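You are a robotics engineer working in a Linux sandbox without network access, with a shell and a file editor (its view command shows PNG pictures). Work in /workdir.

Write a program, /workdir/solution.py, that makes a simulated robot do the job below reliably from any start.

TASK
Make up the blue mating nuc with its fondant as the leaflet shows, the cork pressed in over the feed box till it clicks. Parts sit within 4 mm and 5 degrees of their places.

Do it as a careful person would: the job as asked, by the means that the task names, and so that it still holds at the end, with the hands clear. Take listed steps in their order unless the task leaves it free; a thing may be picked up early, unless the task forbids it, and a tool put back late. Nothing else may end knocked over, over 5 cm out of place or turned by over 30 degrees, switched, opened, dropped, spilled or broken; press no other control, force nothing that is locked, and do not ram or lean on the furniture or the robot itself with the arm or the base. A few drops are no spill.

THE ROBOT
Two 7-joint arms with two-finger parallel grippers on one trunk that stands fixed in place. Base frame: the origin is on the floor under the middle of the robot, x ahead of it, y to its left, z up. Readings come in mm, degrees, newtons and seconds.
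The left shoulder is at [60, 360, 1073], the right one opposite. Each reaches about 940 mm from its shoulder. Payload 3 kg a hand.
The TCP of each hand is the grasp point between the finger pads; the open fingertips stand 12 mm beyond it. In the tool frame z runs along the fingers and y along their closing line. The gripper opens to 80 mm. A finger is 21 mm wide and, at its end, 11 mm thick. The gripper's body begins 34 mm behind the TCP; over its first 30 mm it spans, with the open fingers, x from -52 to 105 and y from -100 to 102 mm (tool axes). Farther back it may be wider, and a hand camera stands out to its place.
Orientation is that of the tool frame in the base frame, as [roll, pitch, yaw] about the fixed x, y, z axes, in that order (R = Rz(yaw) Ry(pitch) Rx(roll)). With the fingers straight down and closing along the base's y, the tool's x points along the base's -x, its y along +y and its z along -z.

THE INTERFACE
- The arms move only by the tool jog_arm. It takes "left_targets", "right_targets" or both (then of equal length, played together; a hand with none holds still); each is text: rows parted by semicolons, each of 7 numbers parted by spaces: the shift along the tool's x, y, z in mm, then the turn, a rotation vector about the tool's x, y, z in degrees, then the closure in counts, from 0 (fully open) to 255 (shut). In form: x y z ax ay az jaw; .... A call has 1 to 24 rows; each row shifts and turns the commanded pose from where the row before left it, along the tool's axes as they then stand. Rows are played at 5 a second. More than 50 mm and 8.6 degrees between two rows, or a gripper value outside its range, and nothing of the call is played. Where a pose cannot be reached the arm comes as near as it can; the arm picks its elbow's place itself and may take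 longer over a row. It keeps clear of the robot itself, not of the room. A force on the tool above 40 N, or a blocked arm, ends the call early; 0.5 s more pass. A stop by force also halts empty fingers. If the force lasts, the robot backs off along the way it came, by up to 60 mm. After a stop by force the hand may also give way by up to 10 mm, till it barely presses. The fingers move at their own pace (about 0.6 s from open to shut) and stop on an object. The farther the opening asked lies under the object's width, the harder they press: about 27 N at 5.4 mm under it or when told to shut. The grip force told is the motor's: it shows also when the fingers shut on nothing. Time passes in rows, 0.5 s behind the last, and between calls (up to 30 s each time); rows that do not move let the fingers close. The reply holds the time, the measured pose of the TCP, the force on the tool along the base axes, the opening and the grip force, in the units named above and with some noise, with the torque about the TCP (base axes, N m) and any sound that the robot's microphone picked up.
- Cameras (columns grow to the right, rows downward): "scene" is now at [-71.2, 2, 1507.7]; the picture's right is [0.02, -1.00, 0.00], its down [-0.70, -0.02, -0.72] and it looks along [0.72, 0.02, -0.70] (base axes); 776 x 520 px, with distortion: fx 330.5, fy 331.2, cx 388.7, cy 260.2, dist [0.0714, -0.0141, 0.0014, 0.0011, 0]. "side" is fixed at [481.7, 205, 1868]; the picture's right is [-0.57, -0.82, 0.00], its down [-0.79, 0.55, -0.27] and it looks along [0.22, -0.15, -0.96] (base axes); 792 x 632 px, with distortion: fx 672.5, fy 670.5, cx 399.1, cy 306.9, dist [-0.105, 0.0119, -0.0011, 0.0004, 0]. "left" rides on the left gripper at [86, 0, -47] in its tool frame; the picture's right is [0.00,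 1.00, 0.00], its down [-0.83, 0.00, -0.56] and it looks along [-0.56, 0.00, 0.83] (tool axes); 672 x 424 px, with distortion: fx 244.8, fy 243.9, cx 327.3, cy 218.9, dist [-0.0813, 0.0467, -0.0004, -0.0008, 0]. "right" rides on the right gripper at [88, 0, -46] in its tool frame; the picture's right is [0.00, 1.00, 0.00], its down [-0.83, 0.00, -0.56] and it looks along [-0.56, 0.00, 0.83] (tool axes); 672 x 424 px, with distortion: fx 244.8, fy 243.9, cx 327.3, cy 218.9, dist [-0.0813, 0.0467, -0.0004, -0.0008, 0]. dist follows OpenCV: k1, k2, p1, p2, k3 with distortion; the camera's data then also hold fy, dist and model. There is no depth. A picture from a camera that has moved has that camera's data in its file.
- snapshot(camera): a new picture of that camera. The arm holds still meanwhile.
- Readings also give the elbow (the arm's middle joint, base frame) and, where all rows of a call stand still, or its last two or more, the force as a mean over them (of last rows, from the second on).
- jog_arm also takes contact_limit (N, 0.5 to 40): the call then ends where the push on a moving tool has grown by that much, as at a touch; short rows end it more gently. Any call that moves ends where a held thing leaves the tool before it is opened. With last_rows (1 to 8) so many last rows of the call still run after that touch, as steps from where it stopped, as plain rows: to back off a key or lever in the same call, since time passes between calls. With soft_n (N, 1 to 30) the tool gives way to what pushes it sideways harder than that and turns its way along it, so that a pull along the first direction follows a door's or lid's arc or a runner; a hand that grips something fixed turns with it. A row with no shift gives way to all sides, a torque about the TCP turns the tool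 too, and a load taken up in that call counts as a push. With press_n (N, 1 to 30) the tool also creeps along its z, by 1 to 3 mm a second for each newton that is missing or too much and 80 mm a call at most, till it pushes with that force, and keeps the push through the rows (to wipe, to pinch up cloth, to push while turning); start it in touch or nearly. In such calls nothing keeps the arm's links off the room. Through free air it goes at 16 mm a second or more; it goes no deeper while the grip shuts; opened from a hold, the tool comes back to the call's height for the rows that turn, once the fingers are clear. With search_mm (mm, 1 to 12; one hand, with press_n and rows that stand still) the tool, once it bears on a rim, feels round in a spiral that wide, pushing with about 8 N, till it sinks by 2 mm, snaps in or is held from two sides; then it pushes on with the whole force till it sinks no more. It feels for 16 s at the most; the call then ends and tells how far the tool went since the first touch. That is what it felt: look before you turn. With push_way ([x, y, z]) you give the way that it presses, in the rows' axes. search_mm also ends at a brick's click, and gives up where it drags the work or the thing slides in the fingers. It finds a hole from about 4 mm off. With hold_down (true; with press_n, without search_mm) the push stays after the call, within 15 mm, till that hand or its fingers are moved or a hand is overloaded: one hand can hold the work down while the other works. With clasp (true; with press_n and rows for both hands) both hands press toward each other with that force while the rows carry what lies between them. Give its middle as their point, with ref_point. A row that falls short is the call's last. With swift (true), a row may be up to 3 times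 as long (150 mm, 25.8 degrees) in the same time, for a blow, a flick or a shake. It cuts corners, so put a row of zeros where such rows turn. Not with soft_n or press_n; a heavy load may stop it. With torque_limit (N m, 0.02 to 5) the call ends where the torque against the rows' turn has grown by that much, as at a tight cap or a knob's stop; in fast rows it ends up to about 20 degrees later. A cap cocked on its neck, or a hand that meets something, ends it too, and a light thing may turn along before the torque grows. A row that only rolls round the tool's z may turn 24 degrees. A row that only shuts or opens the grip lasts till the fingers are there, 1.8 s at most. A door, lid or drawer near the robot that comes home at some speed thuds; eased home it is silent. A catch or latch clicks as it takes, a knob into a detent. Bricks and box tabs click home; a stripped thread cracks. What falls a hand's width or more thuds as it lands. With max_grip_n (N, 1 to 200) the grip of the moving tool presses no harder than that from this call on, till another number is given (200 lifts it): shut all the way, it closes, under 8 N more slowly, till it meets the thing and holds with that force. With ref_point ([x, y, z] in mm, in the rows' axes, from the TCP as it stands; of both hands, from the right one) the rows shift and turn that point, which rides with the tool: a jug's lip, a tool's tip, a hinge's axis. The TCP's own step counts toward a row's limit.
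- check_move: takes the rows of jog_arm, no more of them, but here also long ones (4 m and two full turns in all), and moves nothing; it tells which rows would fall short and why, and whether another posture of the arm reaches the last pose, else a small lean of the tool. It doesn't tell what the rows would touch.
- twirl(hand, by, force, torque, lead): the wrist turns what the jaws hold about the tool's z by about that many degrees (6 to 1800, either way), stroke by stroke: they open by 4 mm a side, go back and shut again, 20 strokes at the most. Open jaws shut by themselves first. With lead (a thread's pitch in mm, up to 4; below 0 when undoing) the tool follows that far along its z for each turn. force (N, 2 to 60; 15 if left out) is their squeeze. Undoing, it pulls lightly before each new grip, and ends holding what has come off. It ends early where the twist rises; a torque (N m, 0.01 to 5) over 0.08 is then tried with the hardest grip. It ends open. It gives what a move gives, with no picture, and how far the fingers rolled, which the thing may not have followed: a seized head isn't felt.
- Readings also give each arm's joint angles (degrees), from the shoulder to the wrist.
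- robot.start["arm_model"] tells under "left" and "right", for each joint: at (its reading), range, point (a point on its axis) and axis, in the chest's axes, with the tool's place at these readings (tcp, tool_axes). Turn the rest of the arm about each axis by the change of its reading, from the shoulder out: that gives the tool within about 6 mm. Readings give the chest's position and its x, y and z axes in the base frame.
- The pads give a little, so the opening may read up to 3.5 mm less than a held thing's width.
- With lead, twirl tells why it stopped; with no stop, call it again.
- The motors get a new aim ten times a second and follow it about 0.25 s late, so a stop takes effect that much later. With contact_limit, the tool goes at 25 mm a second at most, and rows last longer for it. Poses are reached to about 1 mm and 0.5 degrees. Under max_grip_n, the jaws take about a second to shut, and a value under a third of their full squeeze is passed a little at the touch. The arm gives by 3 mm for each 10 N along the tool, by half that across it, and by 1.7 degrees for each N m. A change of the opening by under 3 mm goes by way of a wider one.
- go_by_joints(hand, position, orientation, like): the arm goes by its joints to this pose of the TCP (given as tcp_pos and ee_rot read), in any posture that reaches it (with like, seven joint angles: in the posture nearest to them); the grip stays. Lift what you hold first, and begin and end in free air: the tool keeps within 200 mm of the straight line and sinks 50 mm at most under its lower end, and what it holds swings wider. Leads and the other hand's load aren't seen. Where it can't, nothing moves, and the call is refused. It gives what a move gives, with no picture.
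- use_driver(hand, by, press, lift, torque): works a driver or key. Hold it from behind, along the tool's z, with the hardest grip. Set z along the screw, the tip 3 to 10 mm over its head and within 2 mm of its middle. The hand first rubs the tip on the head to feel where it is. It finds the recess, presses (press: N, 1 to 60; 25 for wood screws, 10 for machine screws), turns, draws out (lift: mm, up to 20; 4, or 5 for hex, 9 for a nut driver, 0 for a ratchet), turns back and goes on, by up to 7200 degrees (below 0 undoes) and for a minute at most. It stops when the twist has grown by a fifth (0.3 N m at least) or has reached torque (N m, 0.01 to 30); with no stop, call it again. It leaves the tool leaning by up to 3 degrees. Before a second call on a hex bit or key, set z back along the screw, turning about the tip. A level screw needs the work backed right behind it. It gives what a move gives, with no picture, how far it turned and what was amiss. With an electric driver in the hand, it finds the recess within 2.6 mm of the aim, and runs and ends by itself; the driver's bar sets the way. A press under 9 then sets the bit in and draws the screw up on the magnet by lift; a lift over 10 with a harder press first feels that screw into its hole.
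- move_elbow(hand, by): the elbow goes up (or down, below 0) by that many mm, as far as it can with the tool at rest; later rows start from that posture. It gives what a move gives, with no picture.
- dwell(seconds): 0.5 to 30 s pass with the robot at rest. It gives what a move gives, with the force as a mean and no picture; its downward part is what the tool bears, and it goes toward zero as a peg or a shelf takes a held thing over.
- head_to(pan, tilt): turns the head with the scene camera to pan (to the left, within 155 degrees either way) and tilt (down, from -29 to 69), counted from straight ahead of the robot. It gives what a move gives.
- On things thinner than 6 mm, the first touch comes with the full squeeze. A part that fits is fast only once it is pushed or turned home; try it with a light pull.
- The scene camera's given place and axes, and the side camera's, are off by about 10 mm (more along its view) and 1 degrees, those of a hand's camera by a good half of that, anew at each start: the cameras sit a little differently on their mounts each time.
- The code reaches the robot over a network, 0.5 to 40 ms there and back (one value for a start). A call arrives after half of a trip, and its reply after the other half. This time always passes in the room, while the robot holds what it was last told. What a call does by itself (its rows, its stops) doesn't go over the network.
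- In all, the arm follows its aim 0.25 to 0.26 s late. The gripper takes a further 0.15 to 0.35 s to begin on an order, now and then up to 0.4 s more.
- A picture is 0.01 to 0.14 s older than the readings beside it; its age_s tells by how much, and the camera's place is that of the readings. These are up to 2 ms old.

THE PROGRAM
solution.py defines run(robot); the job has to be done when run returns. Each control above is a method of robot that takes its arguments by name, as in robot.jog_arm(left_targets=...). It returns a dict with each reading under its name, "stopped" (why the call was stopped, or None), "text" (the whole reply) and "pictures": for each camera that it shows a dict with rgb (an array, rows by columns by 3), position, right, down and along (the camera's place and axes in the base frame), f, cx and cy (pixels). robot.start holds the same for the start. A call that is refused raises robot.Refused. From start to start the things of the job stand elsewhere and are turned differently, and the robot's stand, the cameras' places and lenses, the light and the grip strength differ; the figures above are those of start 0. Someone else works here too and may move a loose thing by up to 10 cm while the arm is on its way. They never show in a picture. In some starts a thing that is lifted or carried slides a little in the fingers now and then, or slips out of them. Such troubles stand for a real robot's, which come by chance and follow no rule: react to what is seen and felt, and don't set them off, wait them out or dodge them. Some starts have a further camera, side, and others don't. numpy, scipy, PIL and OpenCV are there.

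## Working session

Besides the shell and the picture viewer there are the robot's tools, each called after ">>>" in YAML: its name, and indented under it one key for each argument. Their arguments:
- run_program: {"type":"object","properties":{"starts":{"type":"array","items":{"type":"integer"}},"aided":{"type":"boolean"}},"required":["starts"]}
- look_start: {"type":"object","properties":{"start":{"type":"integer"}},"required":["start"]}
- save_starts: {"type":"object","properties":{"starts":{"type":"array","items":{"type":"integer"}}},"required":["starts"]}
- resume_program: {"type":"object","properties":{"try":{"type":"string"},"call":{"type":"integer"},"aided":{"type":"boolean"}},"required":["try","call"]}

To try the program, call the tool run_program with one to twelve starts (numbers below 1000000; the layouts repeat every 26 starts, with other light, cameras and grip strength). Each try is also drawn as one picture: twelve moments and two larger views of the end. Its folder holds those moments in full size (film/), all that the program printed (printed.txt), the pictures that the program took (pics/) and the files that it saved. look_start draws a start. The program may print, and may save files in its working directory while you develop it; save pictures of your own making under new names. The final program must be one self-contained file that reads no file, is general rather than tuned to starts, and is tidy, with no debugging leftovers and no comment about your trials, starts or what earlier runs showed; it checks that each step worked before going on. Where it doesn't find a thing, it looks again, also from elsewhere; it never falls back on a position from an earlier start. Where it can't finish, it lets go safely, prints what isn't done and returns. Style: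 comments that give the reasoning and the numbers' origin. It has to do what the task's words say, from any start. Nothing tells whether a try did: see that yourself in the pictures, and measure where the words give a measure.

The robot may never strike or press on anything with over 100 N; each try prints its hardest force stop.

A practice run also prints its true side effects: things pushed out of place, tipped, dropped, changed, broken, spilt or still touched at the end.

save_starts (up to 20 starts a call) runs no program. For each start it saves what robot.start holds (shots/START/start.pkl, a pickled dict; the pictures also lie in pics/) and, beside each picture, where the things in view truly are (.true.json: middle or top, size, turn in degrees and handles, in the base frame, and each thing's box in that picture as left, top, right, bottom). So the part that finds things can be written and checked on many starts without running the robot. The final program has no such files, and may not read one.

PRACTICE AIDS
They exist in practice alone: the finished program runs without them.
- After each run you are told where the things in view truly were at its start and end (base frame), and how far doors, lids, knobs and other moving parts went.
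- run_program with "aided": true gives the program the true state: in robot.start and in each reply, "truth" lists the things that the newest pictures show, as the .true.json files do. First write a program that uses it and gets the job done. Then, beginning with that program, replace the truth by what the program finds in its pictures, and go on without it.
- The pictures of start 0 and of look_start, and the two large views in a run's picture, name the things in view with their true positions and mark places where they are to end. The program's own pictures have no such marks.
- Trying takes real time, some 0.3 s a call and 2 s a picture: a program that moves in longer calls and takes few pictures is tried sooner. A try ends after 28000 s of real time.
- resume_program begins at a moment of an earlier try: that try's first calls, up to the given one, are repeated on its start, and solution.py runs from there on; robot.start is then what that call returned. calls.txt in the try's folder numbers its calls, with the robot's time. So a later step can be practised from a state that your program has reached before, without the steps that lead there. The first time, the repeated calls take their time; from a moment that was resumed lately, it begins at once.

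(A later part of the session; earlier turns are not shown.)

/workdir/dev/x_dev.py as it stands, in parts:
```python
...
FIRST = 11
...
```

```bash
        """Go to goal over the top of everything; load are the corners of a held thing in the tool frame."""
        outline = np.vstack([HAND, load])
        # The forearms lead back to their own shoulders, so the arms are clear while the hands keep their order along y.
        mine = arm.sign * goal[1, 3] - np.linalg.norm((outline @ goal[:3, :3].T)[:, :2], axis=1).max()
        if make_way and mine < (arm.sign * apply(arm.other.pose, HAND)[:, 1]).max() + 50:
            self.stand_aside(arm.other)
        ends = [raised(pose, max(0.0, self.kit.cruise - apply(pose, outline)[:, 2].min())) for pose in (arm.aim, goal)]
        way = [ends[0], ends[1], goal]
        if abs(arm.coordinates(ends[0])[5] - arm.coordinates(ends[1])[5]) > 30:
            # Far out there is no reach to spare for turning the hand, so it turns nearer in.
            for end in ends[::-1]:
                away = (end[:3, 3] - arm.shoulder) * [1, 1, 0]
                way.insert(1, shift(*-away * max(0.0, 1 - 720 / norm(away))) @ end)
        if not arm.go(*way, rest=2):
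            raise Trouble("the part slipped out" if len(load) and not arm.holding else "the arm was stopped")
        off = six_of(inverse(goal) @ arm.pose)
        if norm(off[:3]) > 10 or norm(off[3:]) > 4:
            log("  short", off, arm.reading("joint angles"))  # dev
            raise Trouble("the arm does not get there")

    def stand_aside(self, arm):
        self.travel(arm, tool([500, 520 * arm.sign, 1120], -90 * arm.sign), make_way=False)

    def look_from(self, arm, eye, yaw, lean):
        self.travel(arm, camera_at(np.array(eye, float), yaw, lean))
        return arm.snapshot()

    def watch(self, arm, step):
        """Put the arm's camera beside the seat, low enough to see under the hand that works there."""
        seat = step.seat
        yaw = heading(self.kit.nuc.pose) + (0 if arm.sign > 0 else 180)
        back = -turn(z=yaw)[:3, 0]
        # The watching fingers reach 105 mm ahead of their camera; that leaves 85 between the hands.
        eye = seat[:3, 3] + back * (190 + max(100, ((apply(arm.other.pose, HAND) - seat[:3, 3]) @ back).max()))
        eye[2] = max(seat[2, 3] + step.mouths[0] + step.thing.shape.size[2] + 45, self.kit.cruise + 60)
        self.travel(arm, camera_at(eye, yaw, -30), make_way=False)

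    # -- Taking stock --------------------------------------------------------
    def overview(self):
        """From 460 mm up, a picture in front of each shoulder shows all of the bench within reach."""
        return [self.look_from(arm, [700, 280 * arm.sign, TABLE + 460], 180, 34) for arm in self.rig.arms]

    def other_views(self):
        """Nearer pictures, from places that see past whatever hid a thing from the overview."""
        for (x, y, lean), arm in itertools.product(((600, 120, 25), (780, 400, 34), (600, 480, 25), (780, 100, 34)), self.rig.arms):
            yield self.look_from(arm, [x, y * arm.sign, TABLE + 360], 180, lean)

    def calibrate(self):
        """Find the nuc, and measure on it how the cameras sit: each sees it from three sides."""
        nuc = self.kit.nuc
        self.survey = self.overview()
        for view in self.survey:
            view.camera.grey = view.bench_colour()
        for views in itertools.chain([[view] for view in self.survey], ([view] for view in self.other_views())):
            # Before this the edges are a few pixels off, so a lower credit has to do.
            pose, worth = find(self.kit, nuc, views, None)
            log("nuc", pose is not None and six_of(pose), round(worth, 2))  # dev
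            if worth > 0.4:
                x, y, z = pose[0, 3], pose[1, 3], TABLE + 300
                close = []
                for arm in self.rig.arms:
                    self.stand_aside(arm.other)
                    close += [self.look_from(arm, [x + 40, y, z], 180, 25),
                              self.look_from(arm, [x, y + 80 * arm.sign, z], -90 * arm.sign, 0),
                              self.look_from(arm, [x - 80, y, z], 0, 0)]
                pose = calibrate(close, NUC, pose)
                log("cal", six_of(pose), [six_of(a.camera.error) for a in self.rig.arms], [round(support([v], NUC, pose), 2) for v in close])  # dev
                if min(support([view], NUC, pose) for view in close) > 0.6:
                    nuc.pose = pose
                    return
        raise Trouble("the nuc is not to be seen")

    def take_stock(self):
        """Find in the survey everything that is not yet built in."""
        kit = self.kit
        last = {thing: thing.pose for thing in kit.things if not thing.placed}
        for thing in kit.things[1:]:
            if not thing.placed:
                thing.pose = thing.base = None
        for thing, pose in last.items():
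            self.seek(thing, self.survey, pose)
        self.fresh = True
        show("stock", self.survey, kit, kit.nuc)  # dev

    def seek(self, thing, views, last=None):
        pose, worth = find(self.kit, thing, views, last)
        log("  found", thing.name, pose is not None and six_of(pose)[[0, 1, 5]], round(worth, 2))  # dev
        if worth > SEEN:
            self.kit.relocate(thing, pose)
        for held in self.kit.known:
            if not held.placed and berth_of(held) is not None:
                held.base = held.holder
        return worth > SEEN

    def search(self, thing):
        """Look from elsewhere for a thing that the survey did not show."""
        if not any(self.seek(thing, [view]) for view in self.other_views()):
            raise Trouble(f"the {thing.name} is not to be seen")

    # -- Taking a part -------------------------------------------------------
    def planner(self, thing, start=None):
        if start is None:
            start = upright(thing.pose) if thing.base is self.kit.block else thing.pose
        return Planner(self.rig.arms, self.kit, thing, start, self.shunned)

    def take(self, thing, plan):
        """Pick the thing up, checking on the way down that it and its neighbours are where they were."""
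        kit, arm = self.kit, plan.arm

        def grasp():
            return (upright(thing.pose) if thing.base is kit.block else thing.pose) @ plan.grip.take

        log(" plan", arm.side, arm.coordinates(grasp()), "open", plan.opening, "price", round(plan.price, 1))  # dev
        arm.opening = plan.opening
        for rise in (kit.cruise - thing.pose[2, 3], 45):
            if rise > 45:
                self.travel(arm, raised(grasp(), rise))
            elif not arm.go(raised(grasp(), rise), step=25, rest=2):
                raise Trouble("the arm was stopped")
            view = arm.snapshot()
            show("take", [view], kit, thing)  # dev
            if not in_place(kit, thing, [view]):
                raise Trouble(f"the {thing.name} is not where it was")
            for other in kit.known:
                if not self.fresh and other.base is None and norm((other.pose - thing.pose)[:2, 3]) < 300 and gone(kit, other, view):
                    raise Trouble(f"the {other.name} is not where it was")
        self.fresh = False
        self.shunned.add(plan.grip)
        if not arm.shift_to(grasp(), step=5, contact_limit=5):
            raise Trouble("the fingers met something")
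        arm.settle(grasp())
        arm.set_opening(0)
        log(" grip", arm.width, arm.reading("grasp_force"), arm.reading("ft_force"))  # dev
        # The pads give by up to 3.5 mm; a grip that has yet to swing in line reads wider.
        if not arm.holding or not -4 < arm.width - plan.grip.width < 5:
            raise Trouble("the fingers missed it")
        thing.pose = thing.base = None
        if not (arm.go(raised(arm.aim, 30), step=10) and arm.holding):
            raise Trouble("it did not come up")
        self.shunned.discard(plan.grip)

    def draw_nearer(self, thing):
        """Slide a flat thing that is out of reach toward the robot, with the fingertips pressed on it."""
        arm = min(self.rig.arms, key=lambda arm: norm(arm.shoulder - thing.pose[:3, 3]))
        way = (arm.shoulder - thing.pose[:3, 3]) * [1, 1, 0]
        way /= norm(way)
        others, length = self.kit.around(thing), 0
        while length < 110 and room(shift(*way * (length + 10)) @ thing.pose, thing.shape.boxes, others) > 12:
            length += 10
        if not length:
            raise Trouble(f"the {thing.name} is out of reach")
        # The tips go on the line through its middle, so that it does not swivel, and 30 mm in from its edge.
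        local = thing.pose[:3, :3].T @ way
        spot = apply(thing.pose, local * np.min((thing.shape.size[:2] / 2 - 30) / np.abs(local[:2] + 1e-9)))
        spot[2] += 36 if thing.shape is ROOF else 5
        yaw = np.degrees(np.arctan2(way[1], way[0]))
        touch = min((tool(spot, yaw, lean) @ shift(z=-TIP) for lean in range(0, 50, 5)), key=arm.strain)
        log(" draw", arm.side, arm.coordinates(touch), length, arm.strain(touch))  # dev
        arm.opening = 30
        self.travel(arm, raised(touch, 35))
        if arm.go(raised(touch, -6), step=3, contact_limit=3):
            raise Trouble(f"the {thing.name} is not where it was")
        arm.go(shift(*way * length) @ arm.aim, step=6, press_n=10, push_way=list(-arm.aim[2, :3]))
        log(" drawn", arm.pose[:3, 3] - touch[:3, 3], arm.reading("ft_force"))  # dev
        arm.go(raised(arm.aim, 40))

    def relay(self, step, planner):
        """Set the part down on the bench in a pose from which a hand can take it to its seat."""
        thing = step.thing
        for place in itertools.islice(free_places(self.kit, thing, self.survey, np.eye(4)), 60):
            if (plan := planner.to(place)) and (onward := self.planner(thing, place).to(step.seat)) and onward.price < 12:
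                log(" relay", six_of(place))  # dev
                self.take(thing, plan)
                self.set_down(thing, plan, place @ plan.twin)
                return
        raise Trouble(f"no hand gets at the {thing.name}")

    # -- Putting it down -----------------------------------------------------
    def carry(self, thing, plan, pose):
        self.travel(plan.arm, pose @ inverse(plan.hold), apply(plan.hold, corners([thing.shape.bounds])))

    def let_go(self, plan):
        plan.arm.set_opening(plan.grip.width + RELEASE)
        plan.arm.go(raised(plan.arm.aim, 60), step=20, rest=2)

    def set_down(self, thing, plan, pose):
        """Put a held thing on the bench."""
        self.carry(thing, plan, raised(pose, 25))
        down = pose @ inverse(plan.hold)
        last = headroom(down, hand_boxes(plan.grip.width + RELEASE), self.kit.around(thing))
        plan.arm.shift_to(raised(down, last or -1), step=3, contact_limit=3)
        self.let_go(plan)
        thing.pose = pose

    def measure(self, plan, step):
        """See with both cameras where the host stands and how the part hangs in the fingers."""
        kit, arm, thing = self.kit, plan.arm, step.thing
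        views = [arm.snapshot(), arm.other.snapshot()]
        guess, pads = arm.pose @ plan.hold, arm.pose @ shift(z=TIP - 8)
        others = kit.around(thing)
        # Between flat pads a part can only slide along them and swivel about the closing line.
        first = sweep(views, thing.shape, guess, pads, {0: span(12, 3), 2: span(18, 3), 4: span(12, 2)}, 2.5, others)
        first = sweep(views, thing.shape, first, pads, {0: span(2, 1), 2: span(2, 1), 3: span(2, 1), 4: span(2, 1)}, 1.2, others)
        thing.pose = refine(views, thing.shape, guess, pads, [6, 0.7, 6, 2, 6, 1], others, first=first)
        log(" held", six_of(inverse(pads) @ thing.pose @ inverse(guess) @ pads), round(credit(views, thing, thing.pose, others), 2), "w", arm.width)  # dev
        plan.hold = inverse(arm.pose) @ thing.pose
        found = in_place(kit, step.host, views)
        show("hold", views, kit, thing)  # dev
        thing.pose = None
        return found

    def lower(self, plan, step, offset):
        """Ease the part into its seat, as far as the fingers have room. False if it caught on a rim."""
        arm, foot = plan.arm, plan.hold[:3, 3]
        seated = step.seat @ shift(*offset) @ plan.twin @ inverse(plan.hold)
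        last = headroom(seated, hand_boxes(plan.grip.width + RELEASE), self.kit.around(step.thing))
        for mouth in step.mouths:
            # It stops 3 mm over each opening that it enters or is let fall into, to line up.
            over = max(mouth + 3, last)
            if not arm.shift_to(raised(seated, over), foot, step=5, contact_limit=10):
                return False
            arm.settle(raised(seated, over), foot, (0.45, 0.7, 1.2), step.seat[:3, :3])
            if over > last and not arm.go(raised(arm.aim, max(-7, last - over)), step=1.5, contact_limit=4):
                return mouth == 0
        left = arm.pose[2, 3] - seated[2, 3] - last
        if left > 6 and not arm.go(raised(arm.aim, 5 - left), step=5, contact_limit=12):
            return False
        left = arm.pose[2, 3] - seated[2, 3] - (last or -2)
        if left > 1:
            arm.go(raised(arm.aim, -left), step=1.5, contact_limit=3)
        log("  down", round(last, 1), apply(inverse(step.seat), (arm.pose @ plan.hold)[:3, 3]), arm.reading("ft_force"), arm.width)  # dev
        return arm.pose[2, 3] - seated[2, 3] < last + 3

    def insert(self, plan, step):
        arm, thing = plan.arm, step.thing

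        def over():
            return raised(step.seat @ plan.twin, step.mouths[0] + 20)

        self.carry(thing, plan, over())
        self.watch(arm.other, step)
        # Should it catch although freshly measured, it is tried a little to each side.
        for offset in ((0, 0), (0, 0), (0.8, 0), (-0.8, 0), (0, 1.2), (0, -1.2), (1.6, 0), (-1.6, 0)):
            if not self.measure(plan, step):
                raise Trouble(f"the {step.host.name} is not where it was")
            if self.lower(plan, step, offset):
                if thing is self.kit.cork:  # dev
                    cork_test(self, plan, step)  # dev
                self.let_go(plan)
                return
            if not arm.holding:
                raise Trouble("the part slipped out")
            arm.shift_to(over() @ inverse(plan.hold), step=15, rest=2)
        raise Trouble("it does not go in")

    def seated(self, step, arm):
        """Whether the cameras show the part on its seat. If they show it near by, its pose is noted."""
        kit, thing = self.kit, step.thing
        views = [arm.snapshot(), arm.other.snapshot()]
        pose, worth = pose_near_seat(kit, thing, step.seat, views)
        off = six_of(inverse(step.seat @ shift(*thing.shape.middle)) @ pose @ shift(*thing.shape.middle))
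        log(" placed", off, round(worth, 2))  # dev
        thing.pose = pose if worth > 0.3 else None
        show("done", views, kit, thing)  # dev
        if worth > 0.3 and norm(off[:3]) < 3.8 and norm(off[3:]) < 4.5:
            thing.base = step.host
        return thing.base is step.host

    # -- The steps -----------------------------------------------------------
    def attempt(self, step):
        thing = step.thing
        if thing.pose is None:
            self.search(thing)
        planner = self.planner(thing)
        plan = planner.to(step.seat)
        if plan and (plan.price < 12 or thing.shape not in (ROOF, COVER)):
            self.take(thing, plan)
            self.insert(plan, step)
            return self.seated(step, plan.arm)
        if thing.shape in (ROOF, COVER) and planner.prices.min() > 8:
            self.draw_nearer(thing)
        else:
            self.relay(step, planner)
        self.resurvey()
        return False

    def resurvey(self):
        self.survey = self.overview()
        self.take_stock()

    def accomplish(self, step):
        for _ in range(6):
            try:
                if self.attempt(step):
                    return
            except Trouble as trouble:
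                print(f"{step.thing.name}: {trouble}")
                for arm in self.rig.arms:
                    if arm.opening == 0:
                        if arm.holding and step.thing.pose is None:
                            raise
                        arm.set_opening(min(80, arm.width + 10))
                self.resurvey()
        raise Trouble("it would not go on its seat")

    def run(self):
        kit, nuc = self.kit, self.kit.nuc
        self.calibrate()
        self.take_stock()
        vacated = inverse(kit.block.pose) @ berth_of(kit.gate)
        steps = [Step(kit.gate, nuc, shift(GATE_X, 0, 8), [112]),
                 Step(kit.excluder, kit.block, vacated, [20]),
                 Step(kit.vent, nuc, shift(VENT_X, 0, 50), [70]),
                 Step(kit.excluder, nuc, shift(EXCLUDER_X, 0, FLOOR), [RIM - FLOOR]),
                 Step(kit.feed_box, nuc, shift(FEED_X, 0, FLOOR), [RIM - FLOOR]),
                 *(Step(block, nuc, shift(FEED_X, y, 16), [RIM - 16]) for block, y in zip(kit.fondant, (23.5, -23.5))),
                 *(Step(frame, nuc, shift(x, 0, 25), [95, 11]) for frame, x in zip(kit.frames, FRAME_XS[::-1])),
                 Step(kit.cover, nuc, shift(z=RIM), [0]),
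                 Step(kit.cork, kit.cover, shift(HOLE_X, 0, 0), [5]),
                 Step(kit.roof, nuc, shift(z=111), [30])]
        for step in steps[FIRST:]:
            log("STEP", step.thing.name, "t", self.rig.last["time"])  # dev
            self.accomplish(step)
        for arm in self.rig.arms:
            self.stand_aside(arm)


def run(robot):
    try:
        Job(robot).run()
    finally:
        tail()  # dev
E
python3 - <<'E'
p='/workdir/dev/p2_parts.py'; s=open(p).read()
s=s.replace("BLACK = (-180, 180), (0, 0.6), (0, 0.6)\n","BLACK = (-180, 180), (0, 0.6), (0, 0.6)\nGREY = (-180, 180), (0, 0.12), (0.45, 1.4)\n")
open(p,'w').write(s)
E
cat > dev/x_dev.py <<'E'
import pickle, time
np.set_printoptions(suppress=True, linewidth=200, precision=1)
_N = [0]
FIRST = 11
def log(*a):
    print(*a)
def show(tag, views, kit, thing):
    _N[0] += 1
    D = []
    for v in views:
        d = dict(v.__dict__); d['rgb'] = v.rgb.astype(np.uint8); d['maps'] = {}; d['camera'] = dict(v.camera.__dict__); D.append(d)
    ix = lambda t: None if t is None else kit.things.index(t)
    pickle.dump((D, [t.pose for t in kit.things], ix(thing), [ix(t.base) for t in kit.things]), open('v%03d_%s.pkl' % (_N[0], tag), 'wb'))
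    print("   [v%d]" % _N[0])
def heard(r):
    odd = [l[:170] for l in r["text"].splitlines() if not l.startswith(("time", "left_", "right_", "chest", "head", "stopped")) and "joints allow" not in l]
    if odd:
        print("  HEARD", r["time"], odd, r.get("heard"))
def tail():
    print(" " * 2500)
def cork_test(job, plan, step):
    arm = plan.arm
    for _ in range(16):
        done = arm.go(raised(arm.aim, -1), rest=2)
        log("  press", round(apply(inverse(step.seat), (arm.pose @ plan.hold)[:3, 3])[2], 1), arm.reading("ft_force"), arm.width)
        if not done or abs(arm.reading("ft_force")[2]) > 30 or job.rig.clicks:
            break
E
sed -i 's/            if self.lower(plan, step, offset):/            if self.lower(plan, step, offset) or thing is self.kit.cork:/' dev/p7_job.py
python3 - <<'E'
p='/workdir/dev/v.py'; s=open(p).read()
s=s.replace("D,P,k=pickle.load(open(glob.glob(f'runs/{run}/v{int(n):02d}_*.pkl')[0],'rb'));V=[]","D,P,k,*B=pickle.load(open((glob.glob(f'runs/{run}*/v{int(n):03d}_*.pkl')+glob.glob(f'runs/{run}*/v{int(n):02d}_*.pkl'))[0],'rb'));V=[]")
s=s.replace("    return V,kit","    if B:\n        for t,b in zip(kit.things,B[0]): t.base=None if b is None else kit.things[b]\n    return V,kit")
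open(p,'w').write(s)
p='/workdir/dev/t_plan.py'; s=open(p).read()
s=s.replace("p=plan_move(g.arms,kit,th,seat)","p=Planner(g.arms,kit,th,upright(th.pose)).to(seat)").replace("shift(EXCLUDER_X,0,10)","shift(EXCLUDER_X,0,12)").replace("shift(FEED_X,0,10)","shift(FEED_X,0,12)").replace("y,12.5","y,16").replace("x,0,26","x,0,25")
open(p,'w').write(s)
E
dev/b.sh; export OMP_NUM_THREADS=1; (python3 dev/t_plan.py $(seq 0 12) > tmp/o1 & python3 dev/t_plan.py $(seq 13 25) > tmp/o2; wait); cat tmp/o1 tmp/o2 | sed 's/comb //g'
```

```text
0 21s entr L15,0/5 quee L25,0/2 vent R25,0/9 quee L15,0/2 feed R0,0/8 fond R0,0/10 fond R0,0/10 L0,0/6 L0,0/6 L0,0/6 L0,0/4 inne R0,0/1[ 0 66  7] cork R-25,0/3 roof L0,5/6[ 0  0 41]
1 14s entr L15,0/5 quee L20,0/2 vent L30,0/11 quee L15,0/2 feed R0,0/7 fond R-10,0/11 fond R0,0/10 L0,0/6 L0,0/6 L0,0/6 L0,0/4 inne R0,-5/2[  0 -66   7] cork R0,0/0 roof L-5,5/6[ 0  0 41]
2 21s entr R30,0/10 quee R-25,0/6 vent R-40,0/11 quee R30,0/5 feed R0,0/9 fond R0,0/10 fond R0,0/10 L0,0/6 L0,0/6 L0,0/6 L0,0/4 inne R0,0/0[  0 -66   7] cork R0,0/0 roof L0,0/3[ 0  0 38]
3 14s entr L25,0/8 quee R30,0/7 vent R20,0/7 quee L25,0/3 feed R0,0/8 fond R0,0/10 fond R0,0/10 L0,0/6 L0,0/6 L0,0/6 L-5,0/5 inne R0,0/2[-40  66   7] cork R0,0/0 roof L0,0/2[ 0  0 38]
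4 20s entr L10,0/3 quee L15,0/2 vent L25,0/8 quee L10,0/1 feed R0,0/8 fond R0,0/10 fond R0,0/10 L0,0/6 L0,0/6 L0,0/6 L0,0/4 inne R-5,5/12[ 0 66  7] cork R0,0/0 roof L0,10/9[ 0  0 44]
5 24s entr R-30,0/11 quee R-35,0/5 vent R-30,0/10 quee R-35,0/5 feed R0,0/7 fond R0,0/10 fond R-15,0/12 L0,0/6 L0,0/6 L0,0/6 L0,0/4 inne R0,0/0[  0 -66   7] cork R0,0/0 roof L-10,0/7[ 0  0 41]
6 15s entr R15,0/5 quee R15,0/2 vent R5,0/4 quee R15,0/2 feed R0,0/10 fond R0,0/10 fond R0,0/10 L0,0/6 L0,0/6 L0,0/6 L0,0/4 inne R0,0/1[ 0 66  7] cork R0,0/0 ROOF!!!
7 20s entr L30,0/9 quee R35,0/5 vent R-35,0/10 quee L30,0/4 feed R0,0/10 fond R0,0/10 fond R0,0/10 L0,0/6 L0,0/6 L0,0/6 L0,0/4 inne R0,0/0[  0 -66   7] cork R0,0/0 roof L0,5/6[ 0  0 41]
8 24s entr R15,0/5 quee R20,0/3 vent R10,0/6 quee R20,0/2 feed R0,0/7 fond R0,0/10 fond R25,0/14 L0,0/6 R0,0/7 R0,0/6 R0,0/4 inne R0,0/4[-118    0    7] cork R0,0/0 roof L-20,0/7[ 0  0 41]
9 24s entr L10,0/3 quee L15,0/2 vent L20,0/9 quee L10,0/1 feed R0,0/7 fond R0,0/10 fond R0,0/10 L0,0/6 L0,0/6 L0,0/6 L0,0/4 inne R0,0/0[  0 -66   7] cork R-25,0/3 roof L0,5/4[ 0  0 41]
10 21s entr L20,0/6 quee L35,0/5 vent R-35,0/17 quee L20,0/2 feed R0,0/7 fond R0,0/10 fond R0,0/10 L0,0/6 L0,0/6 L0,0/6 L0,0/4 inne R0,0/0[  0 -66   7] cork R0,0/0 roof L0,5/4[ 0  0 41]
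11 15s entr R15,0/5 quee R15,0/2 vent R0,0/3 quee R15,0/2 feed R0,0/10 fond R0,0/10 fond R0,0/10 L0,0/6 L0,0/6 L0,0/6 L0,0/4 inne R0,0/4[-118    0    7] cork R0,0/0 roof L-5,0/4[ 0  0 38]
12 18s entr L5,0/3 quee L15,0/2 vent R15,0/6 quee L-5,0/1 feed R0,0/8 fond R0,0/10 fond R0,0/10 L0,0/6 L0,0/6 L0,0/6 L0,0/4 inne R0,-5/2[  0 -66   7] cork R-5,0/1 roof L0,5/7[ 0  0 41]
13 24s entr L15,0/5 quee L20,0/2 vent R10,0/9 quee L15,0/2 feed R0,0/7 fond R0,0/10 fond R0,0/10 L0,0/6 L0,0/6 L0,0/6 L0,0/4 inne R0,0/0[  0 -66   7] cork R0,0/0 roof L0,5/6[ 0  0 41]
14 23s entr L-30,0/11 quee R35,0/5 vent R5,0/4 quee L-35,0/5 feed R0,0/7 fond R0,0/10 fond R0,0/10 L0,0/6 L0,0/6 L0,0/6 L0,0/4 inne R0,0/0[  0 -66   7] cork R0,0/0 roof L5,0/4[ 0  0 38]
15 23s entr L10,0/4 quee L20,0/2 vent L30,0/10 quee L10,0/1 feed L0,0/9 fond R0,0/10 fond R0,0/10 L0,0/6 L0,0/6 L0,0/6 L0,0/4 inne R0,0/0[  0 -66   7] cork R0,0/0 roof L0,5/3[ 0  0 41]
16 19s entr L15,0/5 quee L25,0/2 vent R30,0/9 quee L15,0/2 feed R0,0/7 fond R0,0/10 fond R0,0/10 L0,0/6 L0,0/6 L0,0/6 L0,0/4 inne R0,0/0[  0 -66   7] cork R0,0/0 roof L0,0/4[ 0  0 38]
17 18s entr L15,0/5 quee L20,0/2 vent R10,0/5 quee L15,0/2 feed R0,0/8 fond R0,0/10 fond R0,0/10 L0,0/6 L0,0/6 L0,0/6 L0,0/4 inne R0,0/0[  0 -66   7] cork R0,0/0 roof L0,0/2[ 0  0 38]
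18 20s entr L-30,0/10 quee L-35,0/6 vent L30,0/15 quee L-35,0/4 feed R0,0/8 fond R0,0/10 fond R0,0/10 L0,0/6 L0,0/6 L0,0/6 L0,0/4 inne R0,0/0[  0 -66   7] cork R0,0/0 roof L0,5/5[ 0  0 41]
19 22s entr L15,0/6 quee L25,0/3 vent R15,0/7 quee L20,0/2 feed R0,0/8 fond R0,0/10 fond R0,0/10 L0,0/6 L0,0/6 L0,0/6 L0,0/4 inne R0,0/0[  0 -66   7] cork R0,0/0 roof L-5,0/5[ 0  0 38]
20 22s entr L15,0/5 quee L25,0/6 vent R30,0/12 quee L15,0/2 feed R0,0/7 fond R0,0/10 fond R0,0/10 L0,0/6 L0,0/6 L0,0/6 L0,0/4 inne R0,0/0[  0 -66   7] cork R0,0/0 roof L0,5/5[ 0  0 41]
21 22s entr L20,0/6 quee L35,0/5 vent R-35,0/12 quee L20,0/2 feed R0,0/7 fond R0,0/10 fond R0,0/10 L0,0/6 L0,0/6 L0,0/6 L0,0/4 inne R0,0/0[  0 -66   7] cork R0,0/0 roof L0,0/5[ 0  0 38]
22 21s entr L-5,0/3 quee L10,0/1 vent L15,0/6 quee L-5,0/1 feed R0,0/8 fond L0,0/10 fond R0,0/10 L0,0/6 L0,0/6 L0,0/6 L0,0/4 inne R-5,0/5[40 66  7] cork R0,0/0 ROOF!!!
23 18s entr L30,0/9 quee L35,0/5 vent R10,0/5 quee L30,0/4 feed R0,0/7 fond R0,0/10 fond R0,0/10 L0,0/6 L0,0/6 L0,0/6 L0,0/4 inne R0,0/1[ 0 66  7] cork R0,0/0 roof L-5,0/6[ 0  0 38]
24 23s entr L-5,0/3 quee L10,0/1 vent L10,0/6 quee L5,0/1 feed R0,0/9 fond L0,0/10 fond R0,0/10 L0,0/6 L0,0/6 L0,0/6 L0,0/4 INNER COVER!!! cork R0,0/0 roof L0,5/8[ 0  0 41]
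25 13s entr L20,0/6 quee L35,0/5 vent R-40,0/13 quee L20,0/2 feed R0,0/7 fond R0,0/10 fond R0,0/10 L0,0/6 L0,0/6 L0,0/6 L0,0/4 inne R0,0/0[  0 -66   7] cork R0,0/0 roof L0,0/0[ 0  0 38]
```

>>> run_program:
  starts: [32,48,50,30]

```text
start 32: the program crashed; ended at 309 s after 168 calls; force stops 0; side effects: none; picture: runs/012_start32/film.png
truly, at the start (base frame, mm): mating nuc middle [632.0, -59.0, 800.0], turned -91.0 degrees; comb frame middle [621.0, 301.0, 811.0], turned -81.0 degrees; comb frame middle [629.0, 257.0, 811.0], turned -81.0 degrees; comb frame middle [636.0, 212.0, 811.0], turned -81.0 degrees; comb frame middle [643.0, 168.0, 811.0], turned -81.0 degrees; entrance gate middle [805.0, -34.0, 801.0], turned -87.0 degrees; queen excluder middle [807.0, -89.0, 799.0], turned -87.0 degrees; vent screen middle [810.0, -145.0, 780.0], turned -87.0 degrees; feed box middle [658.0, -256.0, 790.0], turned -76.0 degrees; fondant block middle [557.0, -288.0, 783.0], turned 89.0 degrees; fondant block middle [709.0, -356.0, 783.0], turned -147.0 degrees; inner cover middle [851.0, -429.0, 750.0], turned 90.0 degrees; nuc roof middle [889.0, 169.0, 769.0], turned 81.0 degrees; cork middle [623.0, -491.0, 750.0], turned 117.0 degrees; frame stand middle [632.0, 235.0, 796.0], turned -81.0 degrees
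truly, at the end (base frame, mm): mating nuc middle [632.0, -59.0, 800.0], turned -91.0 degrees; comb frame middle [621.0, 301.0, 811.0], turned -81.0 degrees; comb frame middle [629.0, 257.0, 811.0], turned -81.0 degrees; comb frame middle [636.0, 212.0, 811.0], turned -81.0 degrees; comb frame middle [643.0, 168.0, 811.0], turned -81.0 degrees; entrance gate middle [805.0, -34.0, 801.0], turned -87.0 degrees; queen excluder middle [807.0, -89.0, 799.0], turned -87.0 degrees; vent screen middle [810.0, -145.0, 780.0], turned -87.0 degrees; feed box middle [658.0, -256.0, 790.0], turned -76.0 degrees; fondant block middle [557.0, -288.0, 783.0], turned 89.0 degrees; fondant block middle [709.0, -356.0, 783.0], turned -147.0 degrees; inner cover middle [633.0, -72.0, 870.0], turned -91.0 degrees; nuc roof middle [889.0, 169.0, 769.0], turned 81.0 degrees; cork middle [631.0, -145.0, 874.0], turned 178.0 degrees; frame stand middle [632.0, 235.0, 796.0], turned -81.0 degrees; slotted block middle [807.0, -91.0, 753.0], turned -87.0 degrees
                                                                                                                                                                                                                                                                                                                                                                                                                                                                                                                                                                                                                                                                                                                                                                                                                                                                                                                                                                                                                                                                                                                                                                                                                                                                                                                                                                                                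                                                                                                                                                                                                                                                                                                                                                                                                                                                                                                                                                                                                         
Traceback (most recent call last):
  File "solution.py", line 1403, in run
    Job(robot).run()
    ~~~~~~~~~~~~~~^^
  File "solution.py", line 1396, in run
    self.accomplish(step)
    ~~~~~~~~~~~~~~~^^^^^^
  File "solution.py", line 1377, in accomplish
    raise Trouble("it would not go on its seat")
<run_path>.Trouble: it would not go on its seat

start 48: the program crashed; ended at 300 s after 155 calls; force stops 0; side effects: none; picture: runs/012_start48/film.png
truly, at the start (base frame, mm): mating nuc middle [639.0, 161.0, 800.0], turned -97.0 degrees; comb frame middle [673.0, 514.0, 811.0], turned -88.0 degrees; comb frame middle [674.0, 469.0, 811.0], turned -88.0 degrees; comb frame middle [675.0, 424.0, 811.0], turned -88.0 degrees; comb frame middle [677.0, 379.0, 811.0], turned -88.0 degrees; entrance gate middle [811.0, 160.0, 801.0], turned -94.0 degrees; queen excluder middle [807.0, 105.0, 799.0], turned -94.0 degrees; vent screen middle [804.0, 50.0, 780.0], turned -94.0 degrees; feed box middle [634.0, -72.0, 790.0], turned -95.0 degrees; fondant block middle [704.0, -302.0, 783.0], turned 12.0 degrees; fondant block middle [594.0, -155.0, 783.0], turned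 -96.0 degrees; inner cover middle [845.0, -149.0, 750.0], turned 98.0 degrees; nuc roof middle [949.0, 472.0, 769.0], turned 107.0 degrees; cork middle [609.0, -240.0, 750.0], turned 51.0 degrees; frame stand middle [675.0, 446.0, 796.0], turned -88.0 degrees; slotted block middle [807.0, 103.0, 753.0], turned -94.0 degrees
truly, at the end (base frame, mm): mating nuc middle [639.0, 161.0, 800.0], turned -97.0 degrees; comb frame middle [673.0, 514.0, 811.0], turned -88.0 degrees; comb frame middle [674.0, 469.0, 811.0], turned -88.0 degrees; comb frame middle [675.0, 424.0, 811.0], turned -88.0 degrees; comb frame middle [677.0, 379.0, 811.0], turned -88.0 degrees; entrance gate middle [811.0, 160.0, 801.0], turned -94.0 degrees; queen excluder middle [807.0, 105.0, 799.0], turned -94.0 degrees; vent screen middle [804.0, 50.0, 780.0], turned -94.0 degrees; feed box middle [631.0, -68.0, 790.0], turned -94.0 degrees; fondant block middle [704.0, -302.0, 783.0], turned 12.0 degrees; fondant block middle [594.0, -155.0, 783.0], turned -96.0 degrees; inner cover middle [638.0, 149.0, 870.0], turned -97.0 degrees; nuc roof middle [949.0, 472.0, 769.0], turned 107.0 degrees; cork middle [628.0, 77.0, 874.0], turned -9.0 degrees; frame stand middle [675.0, 446.0, 796.0], turned -88.0 degrees; slotted block middle [807.0, 103.0, 753.0], turned -94.0 degrees
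                                                                                                                                                                                                                                                                                                                                                                                                                                                                                                                                                                                                                                                                                                                                                                                                                                                                                                                                                                                                                                                                                                                                                                                                                                                                                                                                                                                                                                                                                                                                                                                                                                                                                                                                                                                                                                                                                                                                                                                                         
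Traceback (most recent call last):
  File "solution.py", line 1403, in run
    Job(robot).run()
    ~~~~~~~~~~~~~~^^
  File "solution.py", line 1396, in run
    self.accomplish(step)
    ~~~~~~~~~~~~~~~^^^^^^
  File "solution.py", line 1377, in accomplish
    raise Trouble("it would not go on its seat")
<run_path>.Trouble: it would not go on its seat

start 50: the program crashed; ended at 388 s after 253 calls; force stops 0; side effects: none; picture: runs/012_start50/film.png
truly, at the start (base frame, mm): mating nuc middle [625.0, 152.0, 800.0], turned -91.0 degrees; comb frame middle [634.0, 500.0, 811.0], turned -79.0 degrees; comb frame middle [642.0, 455.0, 811.0], turned -79.0 degrees; comb frame middle [651.0, 411.0, 811.0], turned -79.0 degrees; comb frame middle [660.0, 367.0, 811.0], turned -79.0 degrees; entrance gate middle [801.0, 144.0, 801.0], turned -93.0 degrees; queen excluder middle [798.0, 89.0, 799.0], turned -93.0 degrees; vent screen middle [795.0, 34.0, 780.0], turned -93.0 degrees; feed box middle [654.0, -56.0, 790.0], turned -81.0 degrees; fondant block middle [592.0, -172.0, 783.0], turned 40.0 degrees; fondant block middle [684.0, -154.0, 783.0], turned 18.0 degrees; inner cover middle [840.0, -176.0, 750.0], turned 71.0 degrees; nuc roof middle [868.0, 328.0, 769.0], turned -87.0 degrees; cork middle [670.0, -226.0, 750.0], turned -2.0 degrees; frame stand middle [647.0, 433.0, 796.0], turned -79.0 degrees
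truly, at the end (base frame, mm): mating nuc middle [623.0, 152.0, 800.0], turned -91.0 degrees; comb frame middle [634.0, 500.0, 811.0], turned -79.0 degrees; comb frame middle [642.0, 455.0, 811.0], turned -79.0 degrees; comb frame middle [651.0, 411.0, 811.0], turned -79.0 degrees; comb frame middle [660.0, 367.0, 811.0], turned -79.0 degrees; entrance gate middle [801.0, 144.0, 801.0], turned -93.0 degrees; queen excluder middle [798.0, 89.0, 799.0], turned -93.0 degrees; vent screen middle [795.0, 34.0, 780.0], turned -93.0 degrees; feed box middle [654.0, -56.0, 790.0], turned -81.0 degrees; fondant block middle [592.0, -172.0, 783.0], turned 40.0 degrees; fondant block middle [684.0, -154.0, 783.0], turned 18.0 degrees; inner cover middle [622.0, 140.0, 870.0], turned -91.0 degrees; nuc roof middle [624.0, 139.0, 880.0], turned -91.0 degrees; cork middle [621.0, 71.0, 870.0], turned -102.0 degrees; slotted block middle [798.0, 87.0, 753.0], turned -93.0 degrees; frame stand middle [647.0, 433.0, 796.0], turned -79.0 degrees
                                                                                                                                                                                                                                                                                                                                                                                                                                                                                                                                                                                                                                                                                                                                                                                                                                                                                                                                                                                                                                                                                                                                                                                                                                                                                                                                                                                                       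                                                                                                                                                                                                                                                                                                                                                                                                                                                                                                                                                                                                  
Traceback (most recent call last):
  File "solution.py", line 1403, in run
    Job(robot).run()
    ~~~~~~~~~~~~~~^^
  File "solution.py", line 1396, in run
    self.accomplish(step)
    ~~~~~~~~~~~~~~~^^^^^^
  File "solution.py", line 1377, in accomplish
    raise Trouble("it would not go on its seat")
<run_path>.Trouble: it would not go on its seat

start 30: the program crashed; ended at 196 s after 45 calls; force stops 0; side effects: none; picture: runs/012_start30/film.png
truly, at the start (base frame, mm): mating nuc middle [636.0, 104.0, 800.0], turned -87.0 degrees; comb frame middle [634.0, 461.0, 811.0], turned -82.0 degrees; comb frame middle [640.0, 416.0, 811.0], turned -82.0 degrees; comb frame middle [646.0, 372.0, 811.0], turned -82.0 degrees; comb frame middle [652.0, 327.0, 811.0], turned -82.0 degrees; entrance gate middle [813.0, 153.0, 801.0], turned -83.0 degrees; queen excluder middle [819.0, 98.0, 799.0], turned -83.0 degrees; vent screen middle [826.0, 43.0, 780.0], turned -83.0 degrees; feed box middle [693.0, -112.0, 790.0], turned 81.0 degrees; fondant block middle [644.0, -288.0, 783.0], turned -85.0 degrees; fondant block middle [730.0, -208.0, 783.0], turned -39.0 degrees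; inner cover middle [902.0, -148.0, 750.0], turned 92.0 degrees; nuc roof middle [875.0, 364.0, 769.0], turned -97.0 degrees; cork middle [752.0, -308.0, 750.0], turned -99.0 degrees; frame stand middle [643.0, 394.0, 796.0], turned -82.0 degrees
truly, at the end (base frame, mm): mating nuc middle [636.0, 104.0, 800.0], turned -87.0 degrees; comb frame middle [634.0, 461.0, 811.0], turned -82.0 degrees; comb frame middle [640.0, 416.0, 811.0], turned -82.0 degrees; comb frame middle [646.0, 372.0, 811.0], turned -82.0 degrees; comb frame middle [652.0, 327.0, 811.0], turned -82.0 degrees; entrance gate middle [813.0, 153.0, 801.0], turned -83.0 degrees; queen excluder middle [819.0, 98.0, 799.0], turned -83.0 degrees; vent screen middle [826.0, 43.0, 780.0], turned -83.0 degrees; feed box middle [693.0, -112.0, 790.0], turned 81.0 degrees; fondant block middle [644.0, -288.0, 783.0], turned -85.0 degrees; fondant block middle [730.0, -208.0, 783.0], turned -39.0 degrees; inner cover middle [902.0, -148.0, 750.0], turned 92.0 degrees; nuc roof middle [875.0, 364.0, 769.0], turned -97.0 degrees; cork middle [752.0, -308.0, 750.0], turned -99.0 degrees; frame stand middle [643.0, 394.0, 796.0], turned -82.0 degrees; slotted block middle [820.0, 96.0, 753.0], turned -83.0 degrees
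                                                                                                                                                                                                                                                                                                                                                                                                                                                                                                                                                                                                                                                                                                                                                                                                                                                                                                                                                                                                                                                                                                                                                                                                                                                                                                                                                                                                                                                                                                                                                                                                                                                                                                                                                                                                                                                                                                                                                                                                         
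Traceback (most recent call last):
  File "solution.py", line 1403, in run
    Job(robot).run()
    ~~~~~~~~~~~~~~^^
  File "solution.py", line 1396, in run
    self.accomplish(step)
    ~~~~~~~~~~~~~~~^^^^^^
  File "solution.py", line 1377, in accomplish
    raise Trouble("it would not go on its seat")
<run_path>.Trouble: it would not go on its seat
```

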